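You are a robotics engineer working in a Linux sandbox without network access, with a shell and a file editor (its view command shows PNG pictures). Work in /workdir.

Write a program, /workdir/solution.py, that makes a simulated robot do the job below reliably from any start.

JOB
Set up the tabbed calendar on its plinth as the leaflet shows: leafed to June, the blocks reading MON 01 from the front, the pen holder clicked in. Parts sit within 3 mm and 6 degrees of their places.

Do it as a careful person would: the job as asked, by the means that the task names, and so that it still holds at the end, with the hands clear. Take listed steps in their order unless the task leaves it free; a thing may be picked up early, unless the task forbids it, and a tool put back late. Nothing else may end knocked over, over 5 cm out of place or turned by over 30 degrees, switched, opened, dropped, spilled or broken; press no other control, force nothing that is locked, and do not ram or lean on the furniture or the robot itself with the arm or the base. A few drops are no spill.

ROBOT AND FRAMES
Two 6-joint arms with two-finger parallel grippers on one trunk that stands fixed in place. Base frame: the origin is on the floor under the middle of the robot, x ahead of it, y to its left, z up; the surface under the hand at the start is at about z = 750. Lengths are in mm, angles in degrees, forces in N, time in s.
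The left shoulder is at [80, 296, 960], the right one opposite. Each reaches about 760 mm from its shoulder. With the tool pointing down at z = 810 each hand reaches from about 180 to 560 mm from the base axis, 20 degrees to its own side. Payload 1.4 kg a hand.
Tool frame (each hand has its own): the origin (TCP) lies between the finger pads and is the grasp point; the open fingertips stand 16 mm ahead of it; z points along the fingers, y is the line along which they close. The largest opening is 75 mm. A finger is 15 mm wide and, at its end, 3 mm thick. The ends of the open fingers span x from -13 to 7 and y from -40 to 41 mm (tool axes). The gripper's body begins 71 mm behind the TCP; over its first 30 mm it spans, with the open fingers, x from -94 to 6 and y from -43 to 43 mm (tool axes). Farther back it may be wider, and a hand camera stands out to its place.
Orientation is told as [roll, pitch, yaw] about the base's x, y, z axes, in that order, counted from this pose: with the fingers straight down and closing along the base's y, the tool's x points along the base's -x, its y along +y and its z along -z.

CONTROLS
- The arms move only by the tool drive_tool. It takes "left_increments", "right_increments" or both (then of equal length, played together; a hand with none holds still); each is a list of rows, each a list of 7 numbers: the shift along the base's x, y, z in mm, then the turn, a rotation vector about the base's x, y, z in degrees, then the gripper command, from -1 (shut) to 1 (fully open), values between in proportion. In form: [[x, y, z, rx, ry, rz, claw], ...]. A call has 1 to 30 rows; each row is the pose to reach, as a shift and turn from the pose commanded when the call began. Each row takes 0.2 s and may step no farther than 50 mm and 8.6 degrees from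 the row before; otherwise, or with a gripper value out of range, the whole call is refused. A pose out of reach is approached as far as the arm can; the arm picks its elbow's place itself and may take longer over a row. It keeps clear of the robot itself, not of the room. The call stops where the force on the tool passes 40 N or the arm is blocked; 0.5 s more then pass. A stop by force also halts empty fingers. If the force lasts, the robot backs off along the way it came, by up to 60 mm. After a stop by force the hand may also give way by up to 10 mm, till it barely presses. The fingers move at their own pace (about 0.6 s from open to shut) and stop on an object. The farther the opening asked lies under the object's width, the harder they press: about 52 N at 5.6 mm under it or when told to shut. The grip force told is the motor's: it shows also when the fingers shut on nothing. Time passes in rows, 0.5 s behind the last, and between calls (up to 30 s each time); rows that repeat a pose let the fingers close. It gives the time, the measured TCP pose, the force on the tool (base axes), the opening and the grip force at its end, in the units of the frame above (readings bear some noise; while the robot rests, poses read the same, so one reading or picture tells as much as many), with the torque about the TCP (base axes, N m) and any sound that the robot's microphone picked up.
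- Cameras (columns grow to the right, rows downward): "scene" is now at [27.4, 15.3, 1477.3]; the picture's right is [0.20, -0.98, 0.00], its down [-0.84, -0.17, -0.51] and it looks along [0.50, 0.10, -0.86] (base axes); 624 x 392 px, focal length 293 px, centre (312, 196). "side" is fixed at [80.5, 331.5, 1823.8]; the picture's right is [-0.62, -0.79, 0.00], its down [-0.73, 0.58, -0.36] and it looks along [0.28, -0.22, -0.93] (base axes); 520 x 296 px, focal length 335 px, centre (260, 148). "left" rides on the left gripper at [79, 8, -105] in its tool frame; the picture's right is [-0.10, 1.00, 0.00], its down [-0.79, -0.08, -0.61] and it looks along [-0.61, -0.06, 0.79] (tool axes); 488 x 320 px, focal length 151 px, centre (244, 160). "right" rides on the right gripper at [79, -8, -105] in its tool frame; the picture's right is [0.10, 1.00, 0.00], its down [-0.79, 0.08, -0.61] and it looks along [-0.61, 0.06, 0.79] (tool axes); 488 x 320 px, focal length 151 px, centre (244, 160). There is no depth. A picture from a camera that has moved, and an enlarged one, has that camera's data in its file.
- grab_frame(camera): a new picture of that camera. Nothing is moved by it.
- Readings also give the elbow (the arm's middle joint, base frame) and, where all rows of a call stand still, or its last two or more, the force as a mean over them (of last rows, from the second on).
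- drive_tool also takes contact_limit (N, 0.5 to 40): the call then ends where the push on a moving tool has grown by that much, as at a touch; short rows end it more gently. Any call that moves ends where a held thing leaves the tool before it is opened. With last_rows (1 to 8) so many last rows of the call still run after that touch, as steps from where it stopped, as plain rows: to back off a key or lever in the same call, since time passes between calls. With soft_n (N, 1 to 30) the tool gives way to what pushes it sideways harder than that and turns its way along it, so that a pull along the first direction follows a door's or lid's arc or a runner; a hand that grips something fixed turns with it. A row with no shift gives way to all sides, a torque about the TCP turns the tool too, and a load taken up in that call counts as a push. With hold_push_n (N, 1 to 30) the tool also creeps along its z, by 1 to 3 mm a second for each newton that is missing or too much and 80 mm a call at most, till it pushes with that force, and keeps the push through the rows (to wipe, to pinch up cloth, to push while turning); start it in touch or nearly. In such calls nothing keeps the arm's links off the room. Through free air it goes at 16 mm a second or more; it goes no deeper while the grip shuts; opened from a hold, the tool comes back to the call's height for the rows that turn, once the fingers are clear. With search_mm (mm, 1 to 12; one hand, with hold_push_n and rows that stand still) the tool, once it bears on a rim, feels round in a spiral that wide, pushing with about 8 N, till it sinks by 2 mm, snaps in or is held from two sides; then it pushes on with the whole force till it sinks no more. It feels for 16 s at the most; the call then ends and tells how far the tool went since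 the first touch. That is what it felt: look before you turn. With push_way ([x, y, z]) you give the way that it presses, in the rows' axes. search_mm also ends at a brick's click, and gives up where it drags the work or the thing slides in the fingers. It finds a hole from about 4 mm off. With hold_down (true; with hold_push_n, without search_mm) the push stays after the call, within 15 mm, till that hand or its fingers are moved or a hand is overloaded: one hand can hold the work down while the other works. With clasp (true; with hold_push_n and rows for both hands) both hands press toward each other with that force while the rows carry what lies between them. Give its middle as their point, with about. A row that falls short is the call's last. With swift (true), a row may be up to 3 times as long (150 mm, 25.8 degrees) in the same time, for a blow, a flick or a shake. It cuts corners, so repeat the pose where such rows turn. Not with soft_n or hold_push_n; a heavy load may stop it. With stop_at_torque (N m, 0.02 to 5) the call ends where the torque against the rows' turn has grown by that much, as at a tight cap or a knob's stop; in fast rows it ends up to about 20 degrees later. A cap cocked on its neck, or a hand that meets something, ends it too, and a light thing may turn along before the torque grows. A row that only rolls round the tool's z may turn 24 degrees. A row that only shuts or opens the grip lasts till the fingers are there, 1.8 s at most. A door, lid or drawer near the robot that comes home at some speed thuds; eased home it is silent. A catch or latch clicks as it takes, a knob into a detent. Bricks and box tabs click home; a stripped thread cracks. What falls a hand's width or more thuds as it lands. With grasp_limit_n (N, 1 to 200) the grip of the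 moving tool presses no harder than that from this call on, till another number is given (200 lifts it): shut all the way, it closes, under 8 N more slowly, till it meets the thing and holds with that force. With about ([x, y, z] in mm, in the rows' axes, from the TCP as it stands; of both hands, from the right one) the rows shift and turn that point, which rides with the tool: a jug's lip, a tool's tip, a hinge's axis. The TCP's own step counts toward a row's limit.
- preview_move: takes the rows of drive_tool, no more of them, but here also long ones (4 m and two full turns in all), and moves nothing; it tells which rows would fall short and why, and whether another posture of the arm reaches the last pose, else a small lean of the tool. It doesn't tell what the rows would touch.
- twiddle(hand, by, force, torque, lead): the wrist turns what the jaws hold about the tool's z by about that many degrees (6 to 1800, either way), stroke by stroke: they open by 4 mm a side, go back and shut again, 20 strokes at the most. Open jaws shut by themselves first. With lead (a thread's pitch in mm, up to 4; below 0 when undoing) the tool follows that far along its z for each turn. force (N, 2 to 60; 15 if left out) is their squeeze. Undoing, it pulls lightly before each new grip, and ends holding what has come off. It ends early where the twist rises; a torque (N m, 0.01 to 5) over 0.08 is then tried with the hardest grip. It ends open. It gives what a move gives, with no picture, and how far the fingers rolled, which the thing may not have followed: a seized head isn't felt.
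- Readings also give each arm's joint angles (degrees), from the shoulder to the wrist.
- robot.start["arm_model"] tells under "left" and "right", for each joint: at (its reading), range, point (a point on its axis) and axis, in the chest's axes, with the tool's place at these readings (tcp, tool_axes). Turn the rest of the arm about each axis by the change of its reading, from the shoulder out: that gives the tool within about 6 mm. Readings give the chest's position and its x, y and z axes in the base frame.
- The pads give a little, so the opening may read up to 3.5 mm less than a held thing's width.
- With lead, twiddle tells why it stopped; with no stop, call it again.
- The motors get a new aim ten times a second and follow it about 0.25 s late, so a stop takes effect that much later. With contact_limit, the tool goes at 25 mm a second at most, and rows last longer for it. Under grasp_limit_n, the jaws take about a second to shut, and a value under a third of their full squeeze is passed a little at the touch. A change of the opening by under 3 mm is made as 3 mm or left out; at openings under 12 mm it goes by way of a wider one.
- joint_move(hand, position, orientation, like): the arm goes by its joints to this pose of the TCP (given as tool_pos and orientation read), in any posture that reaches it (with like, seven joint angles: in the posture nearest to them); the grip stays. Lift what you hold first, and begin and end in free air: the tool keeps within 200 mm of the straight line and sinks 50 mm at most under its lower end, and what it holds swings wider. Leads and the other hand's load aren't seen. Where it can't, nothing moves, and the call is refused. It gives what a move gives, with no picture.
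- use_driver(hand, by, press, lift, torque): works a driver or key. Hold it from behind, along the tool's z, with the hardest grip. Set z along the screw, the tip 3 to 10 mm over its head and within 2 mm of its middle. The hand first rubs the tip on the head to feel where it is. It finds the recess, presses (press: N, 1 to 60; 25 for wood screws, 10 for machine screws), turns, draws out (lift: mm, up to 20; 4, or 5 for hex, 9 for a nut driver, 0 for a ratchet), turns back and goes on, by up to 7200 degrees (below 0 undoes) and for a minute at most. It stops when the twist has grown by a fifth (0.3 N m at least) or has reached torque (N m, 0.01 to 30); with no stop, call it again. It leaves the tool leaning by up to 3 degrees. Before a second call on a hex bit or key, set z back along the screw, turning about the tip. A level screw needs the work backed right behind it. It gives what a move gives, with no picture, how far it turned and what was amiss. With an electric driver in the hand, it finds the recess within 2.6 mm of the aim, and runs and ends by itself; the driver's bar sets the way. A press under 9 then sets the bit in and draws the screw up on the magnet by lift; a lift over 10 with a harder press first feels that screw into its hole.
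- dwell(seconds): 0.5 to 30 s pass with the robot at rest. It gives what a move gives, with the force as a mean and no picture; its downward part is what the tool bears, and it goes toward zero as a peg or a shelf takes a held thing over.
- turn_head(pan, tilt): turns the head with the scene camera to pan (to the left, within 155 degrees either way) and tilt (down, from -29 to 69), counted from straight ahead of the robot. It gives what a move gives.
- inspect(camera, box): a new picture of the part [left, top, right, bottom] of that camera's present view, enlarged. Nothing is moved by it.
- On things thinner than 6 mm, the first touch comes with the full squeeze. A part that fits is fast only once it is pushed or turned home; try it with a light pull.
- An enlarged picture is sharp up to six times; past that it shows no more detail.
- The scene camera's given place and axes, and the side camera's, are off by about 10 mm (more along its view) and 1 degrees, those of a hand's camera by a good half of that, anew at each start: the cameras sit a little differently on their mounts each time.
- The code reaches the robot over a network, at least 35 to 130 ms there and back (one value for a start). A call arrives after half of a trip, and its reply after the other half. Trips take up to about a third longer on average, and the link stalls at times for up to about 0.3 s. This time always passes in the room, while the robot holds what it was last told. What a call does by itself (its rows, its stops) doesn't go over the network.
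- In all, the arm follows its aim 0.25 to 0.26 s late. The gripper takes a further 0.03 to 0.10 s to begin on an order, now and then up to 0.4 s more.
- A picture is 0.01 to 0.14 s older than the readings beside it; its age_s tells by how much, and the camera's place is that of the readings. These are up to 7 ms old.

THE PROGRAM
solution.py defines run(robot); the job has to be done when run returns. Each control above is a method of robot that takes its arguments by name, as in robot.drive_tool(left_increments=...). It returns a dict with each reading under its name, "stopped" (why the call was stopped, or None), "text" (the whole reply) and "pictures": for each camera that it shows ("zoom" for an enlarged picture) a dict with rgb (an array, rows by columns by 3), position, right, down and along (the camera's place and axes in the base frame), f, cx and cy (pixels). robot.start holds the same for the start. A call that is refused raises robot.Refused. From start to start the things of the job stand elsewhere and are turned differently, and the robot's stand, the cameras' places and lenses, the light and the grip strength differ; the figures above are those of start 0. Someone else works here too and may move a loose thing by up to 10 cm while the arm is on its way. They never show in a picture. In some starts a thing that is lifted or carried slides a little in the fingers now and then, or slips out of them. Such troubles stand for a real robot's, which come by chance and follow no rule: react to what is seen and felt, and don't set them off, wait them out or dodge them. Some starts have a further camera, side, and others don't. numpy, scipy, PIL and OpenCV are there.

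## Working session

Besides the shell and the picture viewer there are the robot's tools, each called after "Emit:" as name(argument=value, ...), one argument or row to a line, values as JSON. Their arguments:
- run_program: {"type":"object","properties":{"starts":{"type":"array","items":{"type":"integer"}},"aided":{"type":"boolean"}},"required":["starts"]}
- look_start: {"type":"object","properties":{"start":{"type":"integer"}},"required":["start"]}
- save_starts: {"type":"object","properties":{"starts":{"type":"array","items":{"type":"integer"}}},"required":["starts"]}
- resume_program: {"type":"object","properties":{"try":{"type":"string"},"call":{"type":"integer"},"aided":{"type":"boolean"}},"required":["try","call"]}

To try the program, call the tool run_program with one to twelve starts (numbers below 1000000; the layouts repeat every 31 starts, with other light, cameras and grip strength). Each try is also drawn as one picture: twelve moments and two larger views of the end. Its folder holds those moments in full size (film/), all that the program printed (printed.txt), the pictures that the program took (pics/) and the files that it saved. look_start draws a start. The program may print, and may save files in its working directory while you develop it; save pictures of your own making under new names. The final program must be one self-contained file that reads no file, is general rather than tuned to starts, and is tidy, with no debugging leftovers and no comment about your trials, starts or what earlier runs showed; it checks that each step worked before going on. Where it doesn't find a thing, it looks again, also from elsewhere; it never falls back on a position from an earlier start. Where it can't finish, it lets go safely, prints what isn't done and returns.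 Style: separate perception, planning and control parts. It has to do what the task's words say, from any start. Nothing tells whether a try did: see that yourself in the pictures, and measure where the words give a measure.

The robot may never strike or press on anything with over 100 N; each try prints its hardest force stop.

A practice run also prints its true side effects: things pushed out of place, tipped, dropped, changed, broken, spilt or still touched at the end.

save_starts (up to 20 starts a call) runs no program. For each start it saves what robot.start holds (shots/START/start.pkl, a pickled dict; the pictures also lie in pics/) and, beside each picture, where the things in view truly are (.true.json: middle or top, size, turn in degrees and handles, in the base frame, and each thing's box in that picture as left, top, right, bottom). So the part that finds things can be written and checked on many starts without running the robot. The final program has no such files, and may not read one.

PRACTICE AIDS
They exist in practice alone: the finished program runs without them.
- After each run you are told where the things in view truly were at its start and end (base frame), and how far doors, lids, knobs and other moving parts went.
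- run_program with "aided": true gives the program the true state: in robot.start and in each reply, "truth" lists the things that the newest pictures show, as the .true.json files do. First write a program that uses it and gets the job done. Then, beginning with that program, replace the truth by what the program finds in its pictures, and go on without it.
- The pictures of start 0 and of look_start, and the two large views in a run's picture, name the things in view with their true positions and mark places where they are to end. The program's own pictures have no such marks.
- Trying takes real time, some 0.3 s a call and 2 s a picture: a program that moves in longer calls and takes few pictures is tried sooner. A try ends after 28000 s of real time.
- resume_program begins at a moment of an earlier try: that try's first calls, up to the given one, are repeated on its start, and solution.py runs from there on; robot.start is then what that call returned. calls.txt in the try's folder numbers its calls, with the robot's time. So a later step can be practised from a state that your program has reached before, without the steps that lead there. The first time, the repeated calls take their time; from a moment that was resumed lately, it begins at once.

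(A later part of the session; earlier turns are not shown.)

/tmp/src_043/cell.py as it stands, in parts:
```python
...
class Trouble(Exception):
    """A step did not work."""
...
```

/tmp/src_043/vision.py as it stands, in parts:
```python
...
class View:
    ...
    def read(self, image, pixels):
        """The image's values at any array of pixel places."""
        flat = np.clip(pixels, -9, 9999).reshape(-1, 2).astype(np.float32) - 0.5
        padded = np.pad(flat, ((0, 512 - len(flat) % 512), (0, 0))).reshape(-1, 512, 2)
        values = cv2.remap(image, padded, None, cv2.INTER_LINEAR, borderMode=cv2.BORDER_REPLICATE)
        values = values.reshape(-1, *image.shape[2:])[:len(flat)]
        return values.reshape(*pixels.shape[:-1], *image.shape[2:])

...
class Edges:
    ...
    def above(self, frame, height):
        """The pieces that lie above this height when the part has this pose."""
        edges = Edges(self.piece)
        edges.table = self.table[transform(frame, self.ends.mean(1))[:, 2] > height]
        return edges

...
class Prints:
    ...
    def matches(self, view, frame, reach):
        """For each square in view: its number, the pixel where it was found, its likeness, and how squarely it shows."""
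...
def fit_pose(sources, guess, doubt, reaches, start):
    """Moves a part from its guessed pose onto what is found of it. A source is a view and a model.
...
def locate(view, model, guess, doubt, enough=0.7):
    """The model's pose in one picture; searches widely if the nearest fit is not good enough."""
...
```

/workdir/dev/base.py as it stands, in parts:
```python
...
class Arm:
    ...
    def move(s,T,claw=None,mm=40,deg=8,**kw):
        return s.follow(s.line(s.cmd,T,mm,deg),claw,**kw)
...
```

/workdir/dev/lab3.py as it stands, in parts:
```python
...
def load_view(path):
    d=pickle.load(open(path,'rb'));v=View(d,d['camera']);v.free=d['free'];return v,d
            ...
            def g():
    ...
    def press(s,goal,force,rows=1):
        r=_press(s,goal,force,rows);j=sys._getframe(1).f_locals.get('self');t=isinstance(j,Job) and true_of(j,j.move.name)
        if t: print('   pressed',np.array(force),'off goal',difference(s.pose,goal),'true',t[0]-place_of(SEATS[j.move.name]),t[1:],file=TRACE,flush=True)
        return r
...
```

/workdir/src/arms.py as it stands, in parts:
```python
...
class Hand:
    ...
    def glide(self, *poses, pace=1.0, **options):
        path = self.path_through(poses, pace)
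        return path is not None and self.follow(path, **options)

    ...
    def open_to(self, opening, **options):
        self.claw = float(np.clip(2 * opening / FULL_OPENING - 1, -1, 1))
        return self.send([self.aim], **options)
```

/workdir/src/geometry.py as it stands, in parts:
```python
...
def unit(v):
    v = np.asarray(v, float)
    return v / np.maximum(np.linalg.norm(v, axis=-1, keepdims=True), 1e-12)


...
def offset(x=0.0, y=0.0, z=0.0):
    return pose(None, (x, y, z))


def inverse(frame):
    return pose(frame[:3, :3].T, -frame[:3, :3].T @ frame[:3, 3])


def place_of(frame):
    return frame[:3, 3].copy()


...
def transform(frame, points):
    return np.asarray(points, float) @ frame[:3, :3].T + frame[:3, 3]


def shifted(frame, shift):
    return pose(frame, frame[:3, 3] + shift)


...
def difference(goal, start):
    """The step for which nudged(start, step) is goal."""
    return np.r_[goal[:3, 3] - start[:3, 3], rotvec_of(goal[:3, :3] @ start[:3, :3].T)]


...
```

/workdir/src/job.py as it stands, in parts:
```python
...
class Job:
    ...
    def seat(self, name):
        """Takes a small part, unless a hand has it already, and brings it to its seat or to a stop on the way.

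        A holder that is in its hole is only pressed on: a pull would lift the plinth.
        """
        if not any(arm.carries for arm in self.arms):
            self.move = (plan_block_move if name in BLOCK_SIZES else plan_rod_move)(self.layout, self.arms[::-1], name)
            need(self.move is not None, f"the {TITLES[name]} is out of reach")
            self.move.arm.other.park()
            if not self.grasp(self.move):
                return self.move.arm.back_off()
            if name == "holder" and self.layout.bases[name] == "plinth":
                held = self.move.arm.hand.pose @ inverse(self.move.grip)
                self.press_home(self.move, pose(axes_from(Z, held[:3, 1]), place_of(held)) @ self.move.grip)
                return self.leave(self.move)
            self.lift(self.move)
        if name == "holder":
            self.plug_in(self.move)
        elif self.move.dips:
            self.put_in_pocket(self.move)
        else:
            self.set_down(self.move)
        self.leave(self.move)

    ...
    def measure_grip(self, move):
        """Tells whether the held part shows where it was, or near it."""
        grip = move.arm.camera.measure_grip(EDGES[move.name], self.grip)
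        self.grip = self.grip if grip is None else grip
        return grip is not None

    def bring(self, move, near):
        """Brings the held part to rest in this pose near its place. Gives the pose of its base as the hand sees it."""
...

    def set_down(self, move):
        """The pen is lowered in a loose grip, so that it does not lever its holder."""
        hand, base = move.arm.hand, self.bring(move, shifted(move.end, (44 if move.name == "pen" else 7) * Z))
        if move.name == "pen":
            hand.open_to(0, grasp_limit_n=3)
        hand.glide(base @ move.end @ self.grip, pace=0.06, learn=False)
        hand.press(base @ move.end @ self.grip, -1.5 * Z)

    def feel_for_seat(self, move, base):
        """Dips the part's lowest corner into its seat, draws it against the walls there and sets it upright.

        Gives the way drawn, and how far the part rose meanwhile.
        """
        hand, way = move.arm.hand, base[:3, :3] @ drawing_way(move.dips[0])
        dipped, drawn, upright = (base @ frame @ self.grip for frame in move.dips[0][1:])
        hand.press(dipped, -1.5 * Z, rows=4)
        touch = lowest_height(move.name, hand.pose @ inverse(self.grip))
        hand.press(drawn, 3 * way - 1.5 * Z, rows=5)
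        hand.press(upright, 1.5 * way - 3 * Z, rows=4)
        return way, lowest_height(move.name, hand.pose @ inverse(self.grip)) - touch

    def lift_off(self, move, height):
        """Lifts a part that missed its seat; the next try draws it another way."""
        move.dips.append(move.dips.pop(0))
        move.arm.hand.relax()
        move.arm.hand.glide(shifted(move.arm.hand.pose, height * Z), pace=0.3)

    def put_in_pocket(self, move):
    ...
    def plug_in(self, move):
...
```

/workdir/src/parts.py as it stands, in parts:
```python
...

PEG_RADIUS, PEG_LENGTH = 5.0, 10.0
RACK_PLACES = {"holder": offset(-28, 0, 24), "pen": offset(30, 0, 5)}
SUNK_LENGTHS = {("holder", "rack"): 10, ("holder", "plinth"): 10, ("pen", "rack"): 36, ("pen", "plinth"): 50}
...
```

```bash
cd /workdir && cat src/vision.py
```

```text
from geometry import *
# ======================================================================
# Perception, general part: pictures, and fitting models of parts to them
# ======================================================================
PLAIN = np.zeros(3)
LIGHTER = np.ones(3) / np.sqrt(3)
DARKER = -LIGHTER


class View:
    """A picture together with the camera that took it."""

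    def __init__(self, picture, camera):
        self.rgb = np.asarray(picture["rgb"], np.float32)[..., :3]
        self.size = np.array(self.rgb.shape[1::-1])
        self.focal = picture["f"]
        self.centre = np.array([picture["cx"], picture["cy"]])
        self.camera = camera
        self.smooth = cv2.GaussianBlur(self.rgb, (0, 0), 0.7)
        self.free = np.ones(self.rgb.shape[:2], np.uint8)

    @property
    def eye(self):
        return self.camera[:3, 3]

    def project(self, points):
        local = (np.asarray(points, float) - self.eye) @ self.camera[:3, :3]
        return local[..., :2] / np.maximum(local[..., 2:], 1.0) * self.focal + self.centre

    def rays(self, pixels):
        flat = (np.asarray(pixels, float) - self.centre) / self.focal
        return np.concatenate([flat, np.ones_like(flat[..., :1])], -1) @ self.camera[:3, :3].T

    def on_level(self, pixels, height):
        rays = self.rays(pixels)
        return self.eye + rays * (height - self.eye[2]) / np.minimum(rays[..., 2:], -1e-3)

    def scale_at(self, point):
        """Pixels per mm at this point."""
        return self.focal / max((point - self.eye) @ self.camera[:3, 2], 20.0)

    def read(self, image, pixels):
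        """The image's values at any array of pixel places."""
        flat = np.clip(pixels, -9, 9999).reshape(-1, 2).astype(np.float32) - 0.5
        padded = np.pad(flat, ((0, 512 - len(flat) % 512), (0, 0))).reshape(-1, 512, 2)
        values = cv2.remap(image, padded, None, cv2.INTER_LINEAR, borderMode=cv2.BORDER_REPLICATE)
        values = values.reshape(-1, *image.shape[2:])[:len(flat)]
        return values.reshape(*pixels.shape[:-1], *image.shape[2:])

    def colours(self, points):
        return self.read(self.smooth, self.project(points))

    def shows(self, pixels, border=2):
        inside = ((pixels > border) & (pixels < self.size - border)).all(-1)
        return inside & (self.read(self.free, pixels) > 0)

    def hide(self, points, margin=3):
        """Marks the outline of a convex body as blocking the view."""
        hull = cv2.convexHull(np.clip(self.project(points), -9999, 9999).astype(np.int32))
        cv2.fillConvexPoly(self.free, hull, 0)
        cv2.polylines(self.free, [hull], True, 0, 2 * int(margin) + 1)


class Edges:
    """The edges of a part, in its own frame, cut into short straight pieces.

    A piece shows while the camera lies ahead of both of its two facings. It is looked for as
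    a rise of its tint (a colour mix) in the direction of its side, or as any change of colour
    if its tint is PLAIN.
    """

    def __init__(self, piece=10.0):
        self.piece = piece
        self.table = np.zeros((0, 6, 3))
        self.prints = None

    @property
    def ends(self):
        return self.table[:, :2]

    def line(self, a, b, facings, side, tint, trim=0.8):
        a, b = np.array(a, float), np.array(b, float)
        along = unit(b - a)
        count = max(1, round(length(b - a) / self.piece + 0.01))
        knots = np.linspace(a + trim * along, b - trim * along, count + 1)
        rest = np.tile(np.array([*unit(facings), side, tint], float), (count, 1, 1))
        self.table = np.r_[self.table, np.concatenate([knots[:-1, None], knots[1:, None], rest], 1)]
        return self

    def rim(self, points, normal, inward, tint, trim=0.8):
        """The border of a flat face with this normal."""
            self.line(a, b, (normal, normal), inward, tint, trim)
        return self

    def box(self, low, high, tint, crease=PLAIN):
        """A box, whose outline has this tint; crease is that of a side as against the top."""
        bounds = np.array([low, high], float)
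        for axis in range(3):
            i, j = sorted({0, 1, 2} - {axis})
            for side_i, side_j in itertools.product((0, 1), repeat=2):
                ends = bounds.copy()
                ends[:, i], ends[:, j] = bounds[side_i, i], bounds[side_j, j]
                first, second = np.eye(3)[[i, j]] * [[2 * side_i - 1], [2 * side_j - 1]]
                self.line(*ends, (first, -second), -second, tint)
                self.line(*ends, (-first, second), -first, tint)
                self.line(*ends, (first, second), -second, crease if j == 2 else PLAIN)
        return self

    def ring(self, height, radius, tint, facing=Z, side=-X, count=16):
        """A circle round the z axis; facing and side are given where it crosses the x axis."""
        half = radius * np.tan(np.pi / count)
        for k in range(count):
            rotation = rz(360 * k / count)
            a, b = (rotation @ [radius * np.cos(np.pi / count) ** 0.3, y, height] for y in (-half, half))
            self.line(a, b, [rotation @ facing] * 2, rotation @ side, tint, trim=0)
        return self

    def tube(self, low, high, radius, tint):
        """The outline of a cylinder round the z axis."""
        for angle, way in itertools.product(range(0, 360, 15), (12, -12)):
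            a, b = (rz(angle) @ [radius, 0, z] for z in (low, high))
            self.line(a, b, (rz(angle + way) @ X, -rz(angle - way) @ X), -rz(angle) @ X, tint)
        return self

    def add(self, other, frame):
        table = other.table.copy()
        table[:, :5] = table[:, :5] @ frame[:3, :3].T
        table[:, :2] += frame[:3, 3]
        self.table = np.r_[self.table, table]
        return self

    def above(self, frame, height):
        """The pieces that lie above this height when the part has this pose."""
        edges = Edges(self.piece)
        edges.table = self.table[transform(frame, self.ends.mean(1))[:, 2] > height]
        return edges

    def seen_from(self, eye):
        """The ends, sides and tints of the pieces that show from this place."""
        facing = (self.table[:, 2:4] * unit(eye - self.ends.mean(1))[:, None]).sum(-1)
        shown = self.table[facing.min(1) > 0.02]
        return shown[:, :2], shown[:, 4], shown[:, 5]


def edge_pieces(view, model, frame):
    """Where the model's visible pieces lie: ends in space and in the picture, normals, tints."""
    ends, sides, tints = model.seen_from(transform(inverse(frame), view.eye))
    ends, sides = transform(frame, ends), sides @ frame[:3, :3].T
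    pixels = view.project(ends)
    along = pixels[:, 1] - pixels[:, 0]
    normals = unit(along[:, ::-1] * [1, -1])
    toward = view.project(ends.mean(1) + sides) - view.project(ends.mean(1))
    normals *= np.where((normals * toward).sum(-1) < 0, -1, 1)[:, None]
    keep = view.shows(pixels).all(1) & (np.linalg.norm(along, axis=-1) > 1.5)
    return ends[keep], pixels[keep], normals[keep], tints[keep]


def edge_strength(rise, level, tints):
    """How much like the wanted edge each colour step is, for its brightness."""
    tinted = np.abs(tints).sum(-1) > 0
    strength = np.where(tinted, np.maximum((rise * tints).sum(-1), 0), np.linalg.norm(rise, axis=-1))
    return strength, strength / (level + 25)


def find_edges(view, model, frame, reach):
    """For each visible piece, the edge found within reach (mm) to its sides.

    Gives the pieces' middles, the pixels found, the edges' normals and their clearness (0 to 1).
    """
    ends, pixels, normals, tints = edge_pieces(view, model, frame)
    middles = ends.mean(1)
    if not len(ends):
        return middles, pixels[:, 0], normals, np.zeros(0)
    depth = np.maximum((middles - view.eye) @ view.camera[:3, 2], 20)
    span = np.clip(reach * view.focal / depth, 2.0, 70.0)
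    steps = np.arange(-int(span.max()) - 3, int(span.max()) + 3.1, 0.5)
    share = np.linspace(0.08, 0.92, 6)[None, :, None]
    base = pixels[:, :1] * (1 - share) + pixels[:, 1:] * share
    probes = base[:, :, None] + steps[:, None] * normals[:, None, None]
    profile = view.read(view.smooth, probes).mean(1)
    rise = profile[:, 4:] - profile[:, :-4]
    steps = steps[2:-2]
    strength, contrast = edge_strength(rise, profile[:, 2:-2].mean(-1), tints[:, None])
    peaks = np.zeros_like(strength, bool)
    peaks[:, 1:-1] = (strength[:, 1:-1] >= strength[:, :-2]) & (strength[:, 1:-1] > strength[:, 2:])
    peaks &= (np.abs(steps) <= span[:, None]) & view.shows(probes[:, 2, 2:-2])
    clear = contrast / (contrast + 0.15) * peaks
    best = np.clip((clear * np.exp(-0.7 * (steps / span[:, None]) ** 2)).argmax(1), 1, len(steps) - 2)
    rows = np.arange(len(best))
    before, at, after = (strength[rows, best + k] for k in (-1, 0, 1))
    fraction = np.clip(0.5 * (after - before) / np.maximum(2 * at - before - after, 1e-6), -0.5, 0.5)
    found = view.project(middles) + (steps[best] + 0.5 * fraction)[:, None] * normals
    return middles, found, normals, np.clip((clear[rows, best] - 0.15) / 0.4, 0, 1)


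def flat_pictures(view, squares, half):
    """The squares (frames, z outward) as seen from straight above, a pixel to a mm."""
    grid = np.arange(-half - 0.25, half + 0.3, 0.5)
    flat = np.stack(np.meshgrid(grid, grid), -1)
    points = np.einsum("nij,yxj->nyxi", squares[:, :3, :2], flat) + squares[:, None, None, :3, 3]
    fine = view.colours(points)
    return [cv2.GaussianBlur(cv2.resize(each, None, fx=0.5, fy=0.5, interpolation=cv2.INTER_AREA), (0, 0), 0.6)
            for each in fine]


def peak_of(scores):
    """The place of the highest score, counted from the middle, or None if it lies on the border."""
    row, column = np.unravel_index(scores.argmax(), scores.shape)
    if not (0 < row < len(scores) - 1 and 0 < column < len(scores) - 1):
        return None
    lines = np.array([scores[row, column - 1:column + 2], scores[row - 1:row + 2, column]])
    fraction = 0.5 * (lines @ [-1, 0, 1]) / np.maximum(lines @ [-1, 2, -1], 1e-6)
    return np.array([column, row]) + fraction - (len(scores) - 1) / 2


class Prints:
    """Small pictures of what is printed on a part, each with its square's frame in the part's frame."""

    HALF = 9

    def __init__(self, squares, patterns):
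        self.squares, self.patterns = np.array(squares), patterns

    def __getitem__(self, span):
        return Prints(self.squares[span], self.patterns[span])

    def matches(self, view, frame, reach):
        """For each square in view: its number, the pixel where it was found, its likeness, and how squarely it shows."""
        squares = frame @ self.squares
        corners = np.array([transform(square, box_corners([-self.HALF, -self.HALF, 0], [self.HALF, self.HALF, 0]))
                            for square in squares])
        facing = (unit(view.eye - squares[:, :3, 3]) * squares[:, :3, 2]).sum(-1)
        shown = np.flatnonzero((facing > 0.1) & view.shows(view.project(corners)).all(1))
        for k, picture in zip(shown, flat_pictures(view, squares[shown], self.HALF + int(reach) + 2)):
            scores = cv2.matchTemplate(picture, self.patterns[k], cv2.TM_CCOEFF_NORMED)
            peak = peak_of(scores)
            place = transform(squares[k], [0, 0, 0] if peak is None else [*peak, 0])
            yield k, view.project(place), 0.0 if peak is None else float(scores.max()), facing[k]


def find_prints(view, prints, frame, reach):
    """As find_edges, with each square as two edges: one across the picture, one down it."""
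    found = list(prints.matches(view, frame, reach)) * 2
    middles = transform(frame, prints.squares[[each[0] for each in found], :3, 3])
    likeness = np.array([each[2] for each in found])
    return (middles, np.array([each[1] for each in found]).reshape(-1, 2),
            np.repeat(np.eye(2), len(found) // 2, 0), np.clip((likeness - 0.45) / 0.3, 0, 1))


class Fit:
    """A fitted pose, the share and the number of pieces that lie on edges, and its spread."""

    def __init__(self, frame, support, count, spread):
        self.frame, self.support, self.count, self.spread = frame, support, count, spread


def fit_pose(sources, guess, doubt, reaches, start):
    """Moves a part from its guessed pose onto what is found of it. A source is a view and a model.

    doubt tells how far the guess may be off: three shifts and three turns, in the outer axes.
    """
    prior = np.diag(1 / np.square(np.asarray(doubt, float)))
    frame = start
    normal, support, count = prior, 0.0, 0
    for reach in reaches:
        found = [(find_prints if isinstance(model, Prints) else find_edges)(view, model, frame, reach)
                 for view, model in sources]
        local = [transform(inverse(frame), each[0]) for each in found]
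        for _ in range(4):
            normal, pull, near = prior.copy(), prior @ difference(guess, frame), []
            for (view, _), points, (_, pixels, normals, clear) in zip(sources, local, found):
                points = transform(frame, points)
                depth = np.maximum((points - view.eye) @ view.camera[:3, 2], 20)
                at = view.project(points)
                lean = -((at - view.centre) * normals).sum(-1, keepdims=True) / view.focal
                slope = np.c_[normals, lean] @ view.camera[:3, :3].T * (view.focal / depth)[:, None]
                slope = np.c_[slope, np.radians(np.cross(points - frame[:3, 3], slope))]
                miss = ((pixels - at) * normals).sum(-1)
                noise = np.hypot(0.5, 0.15 * view.focal / depth)
                width = np.maximum(noise, 0.3 * reach * view.focal / depth)
                weight = clear / (1 + (miss / width) ** 2) ** 2 / noise ** 2
                normal += slope.T @ (slope * weight[:, None])
                pull += slope.T @ (miss * weight)
                near.append((np.abs(miss) < 1.6 * noise) * np.minimum(2 * clear, 1))
            frame = nudged(frame, np.linalg.solve(normal, pull))
        near = np.concatenate(near)
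        support, count = (float(near.mean()) if len(near) else 0.0), int(near.sum())
    return Fit(frame, support, count, np.sqrt(np.diag(np.linalg.inv(normal))))


def rank_poses(view, model, frames, blur):
    """A score for each of many similar poses: how well the model's edges lie on edges there."""
    frames = np.asarray(frames)
    ends, sides, tints = model.seen_from(transform(inverse(frames[0]), view.eye))
    if not len(ends):
        return np.zeros(len(frames))
    sigma = float(np.clip(blur * view.scale_at(transform(frames[0], ends.mean((0, 1)))), 0.7, 25))
    image = cv2.GaussianBlur(view.rgb, (0, 0), sigma)
    middles = ends.mean(1)
    points = np.concatenate([middles, middles + unit(ends[:, 1] - ends[:, 0]), middles + sides])
    pixels = view.project(points @ frames[:, :3, :3].transpose(0, 2, 1) + frames[:, None, :3, 3])
    centres, ahead, aside = np.split(pixels, 3, axis=1)
    normals = unit((ahead - centres)[..., ::-1] * [1, -1])
    normals *= np.sign((normals * (aside - centres)).sum(-1, keepdims=True))
    inner, outer = (view.read(image, centres + side * 1.3 * sigma * normals) for side in (1, -1))
    _, contrast = edge_strength(inner - outer, (inner + outer).mean(-1) / 2, tints)
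    return np.where(view.shows(centres), contrast / (contrast + 0.2), 0.15).mean(1)


def search_pose(view, model, guess, doubt, size, seed):
    """Narrows a cloud of poses round the guess down on those that suit the picture best."""
    chance = np.random.default_rng(seed)
    doubt = np.asarray(doubt, float)
    mean, spread = np.zeros(6), np.eye(6)
    lever = np.repeat([1.0, np.radians(size)], 3) * doubt
    for _ in range(8):
        draws = chance.multivariate_normal(mean, spread, 300)
        draws[0] = mean
        frames = np.tile(guess, (len(draws), 1, 1))
        frames[:, :3, :3] = turn(draws[:, 3:] * doubt[3:]) @ guess[:3, :3]
        frames[:, :3, 3] += draws[:, :3] * doubt[:3]
        across = np.linalg.eigvalsh(spread * np.outer(lever, lever))[-2]
        blur = np.clip(0.4 * np.sqrt(across), 0.02 * size, 0.08 * size + 1)
        scores = rank_poses(view, model, frames, blur) - 0.001 * (draws ** 2).sum(1)
        best = draws[np.argsort(-scores)[:20]]
        mean, spread = best[:10].mean(0), 0.85 * np.cov(best.T) + 0.15 * spread
    return nudged(guess, mean * doubt)


def sweep_poses(view, model, guess, reach, yaws):
    """For each of these turns about the vertical, the best pose within reach (mm) of the guess; the best first."""
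    steps = np.linspace(-reach, reach, 11)
    ranked = []
    for yaw in yaws:
        frames = [pose(rz(yaw) @ guess[:3, :3], place_of(guess) + [x, y, 0]) for x in steps for y in steps]
        scores = rank_poses(view, model, frames, 0.11 * reach)
        ranked.append((scores.max(), frames[scores.argmax()]))
    return [frame for _, frame in sorted(ranked, key=lambda each: -each[0])]


def locate(view, model, guess, doubt, enough=0.7):
    """The model's pose in one picture; searches widely if the nearest fit is not good enough."""
    def worth(fit):
        return fit.count * fit.support - 0.5 * np.square(difference(fit.frame, guess) / doubt).sum()

    def refined(start):
        if model.prints is None:
            return max((fit_pose([(view, model)], guess, doubt, reaches, start) for reaches in ((4, 2.5, 1.5, 1), (1.5, 1.5, 1))), key=worth)
        start = fit_pose([(view, model.prints)], guess, doubt, (18, 12, 6, 3), start).frame
        return fit_pose([(view, model), (view, model.prints)], guess, doubt, (2, 1.5, 1), start)

    best = refined(guess)
    for seed in range(4):
        if best.support >= enough + 0.1 * (seed == 0):
            break
        best = max(best, refined(search_pose(view, model, guess, doubt, length(model.ends.std((0, 1))), seed)), key=worth)
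    return best


def tones_of(colours, white):
    """Redness, blueness and brightness, as logarithms and as against this white."""
    logs = np.log((colours + 1) / white)
    return np.stack([logs[..., 0] - logs[..., 1], logs[..., 2] - logs[..., 1], logs.mean(-1)], -1)


class Patch:
    """A level rectangle of one tone by which a thing can be told, in the thing's frame."""

    STEP, PRINT = 3.0, 7
    GRID = np.stack(np.meshgrid(np.arange(120, 820, STEP), np.arange(-700, 800, STEP), [0], indexing="ij"), -1)[:, :, 0]

    def __init__(self, middle, size, tone, leeway):
        self.middle, self.size, self.tone, self.leeway = (np.array(each, float) for each in (middle, size, tone, leeway))

    def likeness(self, view, points, white):
        misfit = (tones_of(view.colours(points), white) - self.tone) / self.leeway
        likeness = np.float32(np.exp(-0.5 * np.square(misfit).sum(-1)) * view.shows(view.project(points)))
        return cv2.morphologyEx(likeness, cv2.MORPH_CLOSE, np.ones((self.PRINT, self.PRINT)))

    def kernel(self, yaw):
        """Weights that add up the patch and take off a band round it."""
        steps = np.arange(-(half := int(length(self.size) / 2 / self.STEP) + 6), half + 1) * self.STEP
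        local = np.stack(np.meshgrid(steps, steps, indexing="ij"), -1) @ rz(yaw)[:2, :2]
        beyond = (np.abs(local) - self.size / 2).max(-1)
        inner, band = beyond < 0, (beyond > 2) & (beyond < 14)
        return np.float32(inner / inner.sum() - 0.7 * band / band.sum())

    def spots(self, view, height, white, count, allowed=lambda points: True):
        """The likeliest poses of the patch, to half a turn, if its thing stands at this height where it is allowed."""
        points = self.GRID + (height + self.middle[2]) * Z
        likeness = self.likeness(view, points, white)
        yaws = np.arange(0, 180, np.clip(900 / self.size[0], 3, 30))
        scores = np.array([cv2.filter2D(likeness, -1, self.kernel(yaw), borderType=cv2.BORDER_CONSTANT) for yaw in yaws])
        best = scores.max(0) * allowed(points)
        for _ in range(count):
            at = np.unravel_index(best.argmax(), best.shape)
            if best[at] < 0.04:
                return
            yield pose(rz(yaws[scores[:, at[0], at[1]].argmax()]), points[at])
            best[np.linalg.norm(points - points[at], axis=-1) < max(0.8 * self.size[1], 24)] = 0
```

```bash
cd /workdir && python3 - <<'EOF'
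import re
p='src/job.py';s=open(p).read()
old=s[s.index('    def set_down(self, move):'):s.index('    def feel_for_seat')]
new='''    def set_down(self, move):
        hand, base = move.arm.hand, self.bring(move, shifted(move.end, 7 * Z))
        hand.glide(base @ move.end @ self.grip, pace=0.06, learn=False)
        hand.press(base @ move.end @ self.grip, -1.5 * Z)

    def put_in_holder(self, move):
        """The pen's tip enters along the line of sight, so that an error in distance does no harm.

        It goes on down in a loose grip, which does not lever the holder.
        """
        hand, sight = move.arm.hand, -unit(transform(self.grip, place_of(move.arm.camera.mount)))
        before, entered, sunk = (move.end @ offset(*BORE_DEPTH * Z + step) for step in (-13 * sight, 3 * sight, -15 * Z))
        base = self.bring(move, before)
        hand.glide(base @ entered @ self.grip, base @ sunk @ self.grip, pace=0.06, learn=False)
        self.measure_grip(move)
        if (np.abs(difference(hand.pose @ inverse(self.grip), base @ sunk)[:3]) > 7).any():
            self.lift_off(move, 35)
            raise Trouble("the desk pen missed its holder")
        hand.open_to(0, grasp_limit_n=3)
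        hand.glide(base @ move.end @ self.grip, pace=0.06, learn=False)
        hand.press(base @ move.end @ self.grip, -1.5 * Z)

'''
s=s.replace(old,new)
s=s.replace('''        if name == "holder":
            self.plug_in(self.move)
        elif self.move.dips:
            self.put_in_pocket(self.move)
        else:
            self.set_down(self.move)
''','''        put = {"holder": self.plug_in, "pen": self.put_in_holder}.get(name, self.put_in_pocket)
        (put if self.move.base == "plinth" else self.set_down)(self.move)
''')
s=s.replace("        move.dips.append(move.dips.pop(0))\n","        move.dips = move.dips[1:] + move.dips[:1]\n")
open(p,'w').write(s)
p='src/parts.py';s=open(p).read()
s=s.replace("PEG_RADIUS, PEG_LENGTH = 5.0, 10.0\n","PEG_RADIUS, PEG_LENGTH, BORE_DEPTH = 5.0, 10.0, 40.0\n")
open(p,'w').write(s)
EOF
cat src/geometry.py | sed -n 1,121p | grep -E "^def |^[A-Z]" ; grep -nE "weekday" runs/049_start4/log.txt | sed -E 's/ +/ /g; s/\[ /[/g' | cut -c1-130 | sed -n 1,45p
```

```text
X, Y, Z = np.eye(3)
TOOL_DOWN = np.diag([-1.0, 1.0, -1.0])
def unit(v):
def length(v):
def wrap(angle, period=360.0):
def turn(rotvec):
def rx(angle):
def ry(angle):
def rz(angle):
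def rotvec_of(rotation):
def angle_between(a, b):
def nearest_rotation(matrix):
def axes_from(z, y):
def pose(rotation=None, position=(0, 0, 0)):
def offset(x=0.0, y=0.0, z=0.0):
def inverse(frame):
def place_of(frame):
def yaw_of(frame):
def tilt_of(frame):
def transform(frame, points):
def shifted(frame, shift):
def levelled(frame, height):
def turned_about(frame, rotation, centre):
def nudged(frame, step):
def difference(goal, start):
def box_corners(low, high):
11: [10] sight_block_weekday 0.85 51 [-0. 0.2 -0.4 -0.7 0.2 0.4] sp [0.3 0.3 0.6]
89: [68] sight_block_weekday 0.9 54 [0.2 -0.2 -0.4 0.2 -0. 0.1] sp [0.3 0.3 0.5]
90:## is_seated_weekday False [360. -2.1 -13.2 -0.1 -0.4 -3. ] call 177 t 257.1 cale[-1.2 -1. -0.8] 0/76
91: [69] sight_block_weekday 0.0 0 [0. 0. 0. 0. 0. 0.] sp [6.5 6.4 4.5]
92:## TROUBLE seat_weekday the weekday block is not where it was call 180 t 262.5 [0.0, 75.0]
94: [73] sight_block_weekday 0.0 0 [-0. 0. -0. 0. 0.1 -0. ] sp [1.8 3. 0.6]
95: [74] sight_block_weekday 0.87 52 [0.5 -2.5 -0.3 -0.6 0.4 -1. ] sp [0.2 0.3 0.5]
96:## is_seated_weekday False [343.2 -82.7 -12.7 -0.3 -0.6 -4.6] call 190 t 268.6 cale[-1.2 -1. -0.8] 0/76
97: [75] sight_block_weekday 0.78 35 [-2.9 3. -2.7 0.7 0.5 0.3] sp [0.1 0.3 0.3]
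100: [78] sight_plinth_past_weekday 0.91 59 [-0.3 1.7 0.9 0.4 0.4 -0. ] sp [0.1 0.3 0.9]
101: [79] sight_plinth_past_weekday 0.83 49 [0.4 0.8 0.3 0. 0.1 0.2] sp [0.1 0.2 0.4]
102:## hover weekday right true-believed [-0.4 1. -0.2] tilt 9 9 toolz [-0.2 0.1 -1. ] grip [-0.5 0. -1.2 -0.2 0.3 -0.2] call 211
103:## seat_weekday None call 220 t 302.4 
105: [81] sight_block_weekday 0.45 17 [1. 0.1 -0.1 0.5 -1.1 0.4] sp [1. 0.2 0.6]
106: [82] sight_block_weekday 0.36 21 [0.4 -0.5 -0. -3.3 -1.3 -0.6] sp [0.2 0.3 0.6]
107: [83] sight_block_weekday 0.22 13 [2.4 -0.2 -0.1 0.2 -0.4 -4.3] sp [0.2 0.4 0.6]
108: [84] sight_block_weekday 0.39 23 [-3.6 -3. -0.1 1.1 2.7 -3.6] sp [0.3 0.5 0.6]
109: [85] sight_block_weekday 0.21 6 [-0.8 1.4 -0. 0.2 -2.4 1.5] sp [0.8 0.6 0.6]
110: [86] sight_block_weekday 0.38 22 [-0.1 -1.7 -0.1 -4. 1.5 -5.9] sp [0.2 0.5 0.6]
111: [87] sight_block_weekday 0.39 23 [-0.1 -1.8 -0.1 -4. 2. 4.1] sp [0.2 0.4 0.6]
112: [88] sight_block_weekday 0.45 27 [1.6 4.4 0.2 1. -0.2 -5.3] sp [0.2 0.4 0.6]
113: [89] sight_block_weekday 0.57 33 [0.3 1.5 0.1 -0. 0.1 4.6] sp [0.2 0.4 0.6]
114: [90] sight_block_weekday 0.0 0 [0. 0. 0. 0. 0. 0.] sp [6.6 6.5 4.9]
115: [91] sight_block_weekday 0.23 10 [-0.5 0.2 0.3 0.5 -0.1 0.8] sp [4.2 1. 3.7]
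116: [92] sight_block_weekday 0.04 1 [0.4 -0.1 -0.1 -0.2 0. -0.2] sp [4.3 2.4 3.7]
117: [93] sight_block_weekday 0.2 11 [-1.1 2.8 0.1 1.1 0. 1.2] sp [2.1 1.3 2.7]
118: [94] sight_block_weekday 0.07 2 [0.1 -0.6 0.1 -0. -0.1 -0.2] sp [4.3 3. 3.7]
119: [95] sight_block_weekday 0.18 11 [0.9 -0.2 -0.4 0.9 0.1 1.3] sp [4.1 2.2 3.6]
120: [96] sight_block_weekday 0.17 10 [1. -0.8 -0.4 -3.1 -0.2 -4.3] sp [4.1 2. 3.7]
121: [97] sight_block_weekday 0.26 9 [-0.6 0.3 -0.4 -2.1 -1. -5.3] sp [4.1 0.6 3.1]
122: [98] sight_block_weekday 0.23 10 [-0.5 -0.2 0.3 0.9 -0.2 1.3] sp [4.2 1.1 3.7]
123: [99] sight_block_weekday 0.0 0 [0. 0. 0. 0. 0. 0.] sp [6.3 6.2 4.5]
124: [100] sight_block_weekday 0.0 0 [0. 0. 0. 0. 0. 0.] sp [6.7 6.2 4.9]
125: [101] sight_block_weekday 0.0 0 [0. 0. 0. 0. 0. 0.] sp [6.7 6.2 4.9]
126: [102] sight_block_weekday 0.0 0 [0. 0. 0. 0. 0. 0.] sp [6.7 6.2 4.9]
127: [103] sight_block_weekday 0.0 0 [0. 0. 0. 0. 0. 0.] sp [6.7 6.2 4.9]
128: [104] sight_block_weekday 0.64 9 [1.7 0.1 0.1 -0.4 0.1 3.5] sp [1.2 6.2 4.9]
129: [105] sight_block_weekday 0.24 5 [-1.7 -0.2 -0.5 -0.2 -0.1 3.4] sp [1. 6.2 4.8]
130: [106] sight_block_weekday 0.0 0 [-0.5 0.1 0.2 -0. -0.1 0. ] sp [3.9 6.1 4.5]
131: [107] sight_block_weekday 0.01 0 [0.2 -0. -0. -0. 0. -0. ] sp [1.7 6.2 4.9]
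132: [108] sight_block_weekday 0.69 29 [-0.6 0.1 -5.4 -1.3 0.9 0.1] sp [0.7 0.3 1.7]
133: [109] sight_block_weekday 0.36 18 [-1. 1.8 -0. 4.5 1.9 3. ] sp [0.8 3.3 2.1]
134: [110] sight_block_weekday 0.29 16 [6.7 -0.4 -0.5 -1.3 3. -5.2] sp [1.2 3.5 2.4]
135: [111] sight_block_weekday 0.34 14 [-1.9 -3.3 0.1 2.2 -0.1 7. ] sp [1.5 0.5 3.9]
136: [112] sight_block_weekday 0.31 13 [-1.3 0.4 -0.6 -1.3 4.4 -1.9] sp [1.4 0.7 3.7]
```

```bash
cd /workdir && grep -nE "weekday" runs/049_start2/log.txt | sed -E 's/ +/ /g; s/\[ /[/g' | cut -c1-110 | grep -A3 "seat_weekday None" | head; for r in 049_start1 049_start3 049_start6 049_start7 049_start8 049_start9 047_start12 047_start15 047_start5; do grep -B1 "is_seated_weekday True" runs/$r/log.txt | grep sight_block | sed -E 's/ +/ /g; s/\[ /[/g' | cut -c1-70; done; ./dbg 049_start4 2 0.7 dbg_081 dbg_155 dbg_156 dbg_188
```

```text
127:## seat_weekday None call 286 t 373.1 
129: [99] sight_block_weekday 0.6 25 [0.3 0. -0.1 2.4 0.7 0.9] sp [0.5 0.3 0.6]
130: [100] sight_block_weekday 0.35 21 [-3.8 -2.4 -0.1 -0.4 4.7 1.2] sp [0.3 1.1 0.6]
131: [101] sight_block_weekday 0.35 20 [-3.7 0.6 -0.1 0.6 4.6 -8.3] sp [0.3 0.9 0.6]
--
305:## seat_weekday None call 458 t 578.5 
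307: [275] sight_block_weekday 0.72 20 [-3.4 3. -0. 1.2 -9.1 1. ] sp [0.5 0.3 0.6]
308: [276] sight_block_weekday 0.36 21 [-4. 1. -0.1 -0.4 4.9 -3.3] sp [0.3 0.8 0.6]
309: [277] sight_block_weekday 0.09 3 [0. 0.3 0. -0. 0.1 -0.3] sp [0.5 0.5 0.6]
 [84] sight_block_weekday 0.74 31 [-1.2 -0.8 -0.2 -3.4 3.3 -0.1] sp [0
 [138] sight_block_weekday 0.74 31 [-0.1 0. -0.1 -0.1 0.5 0.1] sp [0.4
 [81] sight_block_weekday 0.64 27 [-1.1 -0.2 -0.1 -3.1 3. -0.9] sp [0.
 [73] sight_block_weekday 0.68 28 [1.2 -0. -0. -0.8 -2.4 -0. ] sp [0.7
 [79] sight_block_weekday 0.72 30 [0.9 -0.2 -0. -1. -1.7 -0. ] sp [0.6
 [100] sight_block_weekday 0.89 34 [-1.1 2.1 0.9 1.5 4.9 1.1] sp [0.3 
 [181] sight_block_weekday 0.79 33 [-0.2 -0.6 0.8 -1.6 -0. -0.2] sp [0
 [86] sight_block_weekday 0.55 23 [-0.8 -0.5 -0.1 -3.9 2.8 -1.7] sp [0
 [96] sight_block_weekday 0.87 36 [-0.4 -0.3 -0.1 -3.1 2.1 -1.2] sp [0
 [157] sight_block_weekday 0.81 33 [0.1 0.1 -0. -0.4 -0.2 -0.1] sp [0.
 [82] sight_block_weekday 0.85 32 [-0.7 0.9 0.2 1.3 2.7 0.7] sp [0.4 0
 [135] sight_block_weekday 0.77 32 [0.1 0.3 -0.1 -0.8 -0.1 -0.4] sp [0
 [74] sight_block_weekday 0.79 33 [-0.8 -0. -0.1 -2.5 2.8 -1.1] sp [0.
 [128] sight_block_weekday 0.83 35 [-0. 0.1 -0.1 -0.4 0.1 -0.2] sp [0.
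dbg_081_sight_block_weekday.png dbg_155_sight_block_weekday.png dbg_156_sight_block_weekday.png dbg_188_sight_block_weekday.png
```

View /tmp/a.png

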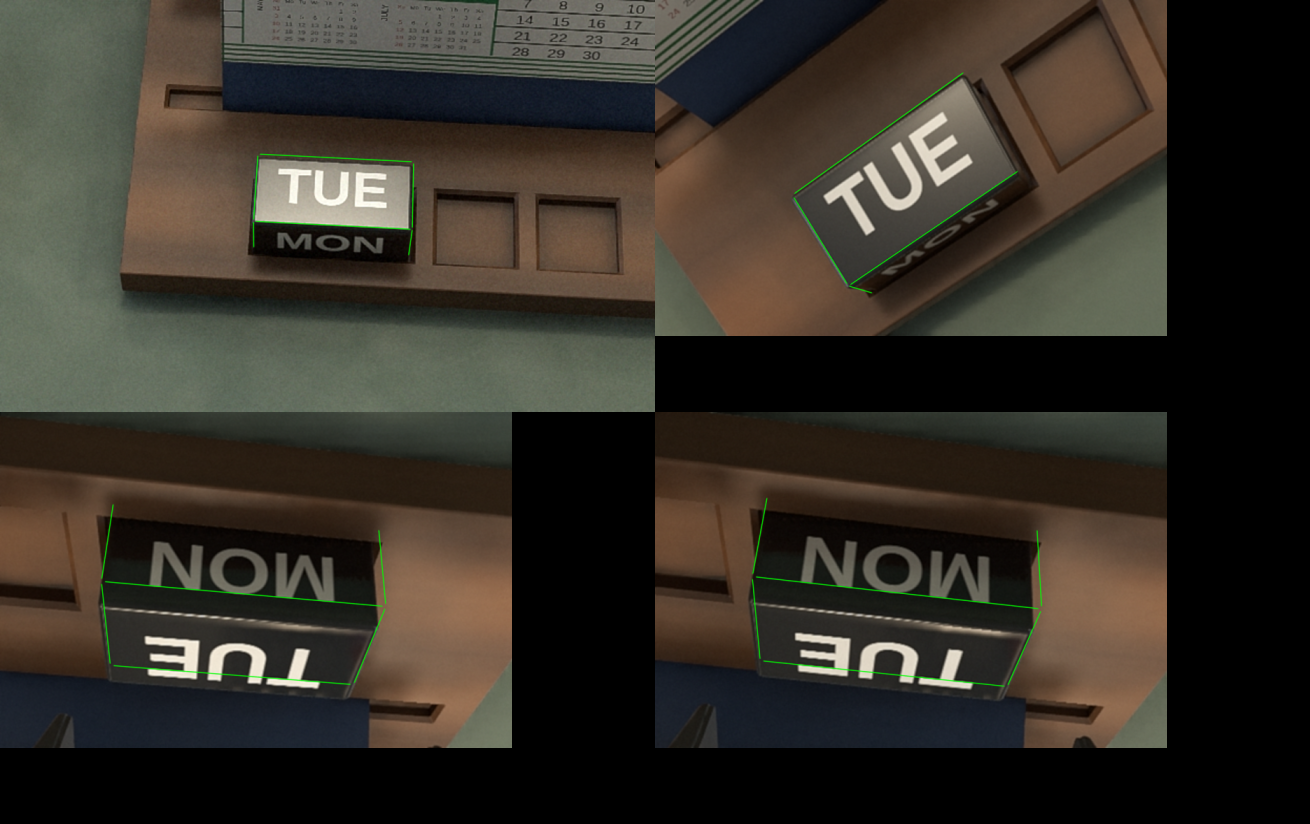

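```bash
cd /workdir && ls runs | tr '\n' ' '; ls runs/*/dbg_*sight_block* | wc -l; ls dev; ls shots | wc -l; nproc
```

```text
002_start0 003_start0 004_start0 005_start0 006_start0 007_start0 008_start0 009_start0 009_start15 009_start4 010_start1 010_start6 011_start1 011_start6 012_start1 013_start1 014_start1 015_start1 016_start1 016_start7 017_start1 018_start1 019_start1 020_start1 021_start1 022_start1 023_start12 023_start2 024_start12 025_start12 025_start15 026_start0 027_start12 027_start3 028_start12 029_start12 029_start3 030_start12 030_start3 031_start12 032_start12 033_start12 034_start12 034_start13 034_start3 035_start0 035_start15 036_start13 037_start13 038_start31 038_start33 038_start34 038_start36 038_start39 038_start42 038_start43 038_start45 038_start46 038_start48 038_start49 038_start50 039_start0 040_start0 040_start13 041_start0 041_start13 042_start13 043_start13 044_start13 045_start13 046_start13 047_start12 047_start15 047_start2 047_start5 048_start14 049_start1 049_start2 049_start3 049_start4 049_start6 049_start7 049_start8 049_start9 050_start7 789
__pycache__
base.py
crop.py
driver_blocks.py
driver_full.py
grips.py
kin.py
lab.py
lab2.py
lab3.py
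mdl0.py
mock.py
off.py
offroom.py
offsurvey.py
util.py
wrap.py
20
2
```

```bash
cd /workdir && cat > dev/blockset.py <<'EOF'
# evaluates locate_block variants on saved views
from lab3 import *
import glob,re,sys
def cases():
    out=[]
    for run in sorted(glob.glob('runs/04[179]_*')+glob.glob('runs/05*')):
        for f in sorted(glob.glob(run+'/dbg_*sight_block*')):
            n,name=re.search(r'dbg_(\d+)_sight_block_(\w+)',f).groups()
            out.append((run,int(n),name))
    return out
def get(run,n):
    return load_view(f'{run}/view_{n:03d}.pkl')
def old_locate(view,name,guess,doubt,floor):
    lettering = BLOCK_LETTERING[name]
    frame = locate(view, EDGES[name].above(guess, floor), guess, doubt).frame
    scores = [sum(max(likeness - 0.55, -0.25) * min(facing / 0.3, 1)
                  for _, _, likeness, facing in lettering.matches(view, frame @ each, 1))
              for each in BLOCK_SYMMETRIES[name]]
    best = int(np.argmax(scores)) if max(scores) > scores[0] + 0.1 and max(scores) > 0.1 else 0
    guess, frame = (each @ BLOCK_SYMMETRIES[name][best] for each in (guess, frame))
    sources = [(view, EDGES[name].above(guess, floor)), (view, lettering)]
    return fit_pose(sources, guess, doubt, (1.5, 1), frame), scores[best]
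if __name__=='__main__':
    import pickle
    res={}
    for run,n,name in cases():
        v,d=get(run,n);g=d['guess'];floor=PLINTH_TOP+1.5 if g[2,3]>776 else 0
        fit,r=old_locate(v,name,g,d['doubt'],floor)
        res[run,n]=(name,v.eye[2]>1400,floor>0,fit.support,fit.count,r,fit.frame)
    pickle.dump(res,open('/tmp/old_blocks.pkl','wb'))
    print(len(res))
EOF
time ./py dev/blockset.py
```

```text
730
real	2m36.642s
user	2m34.141s
sys	0m1.842s
```

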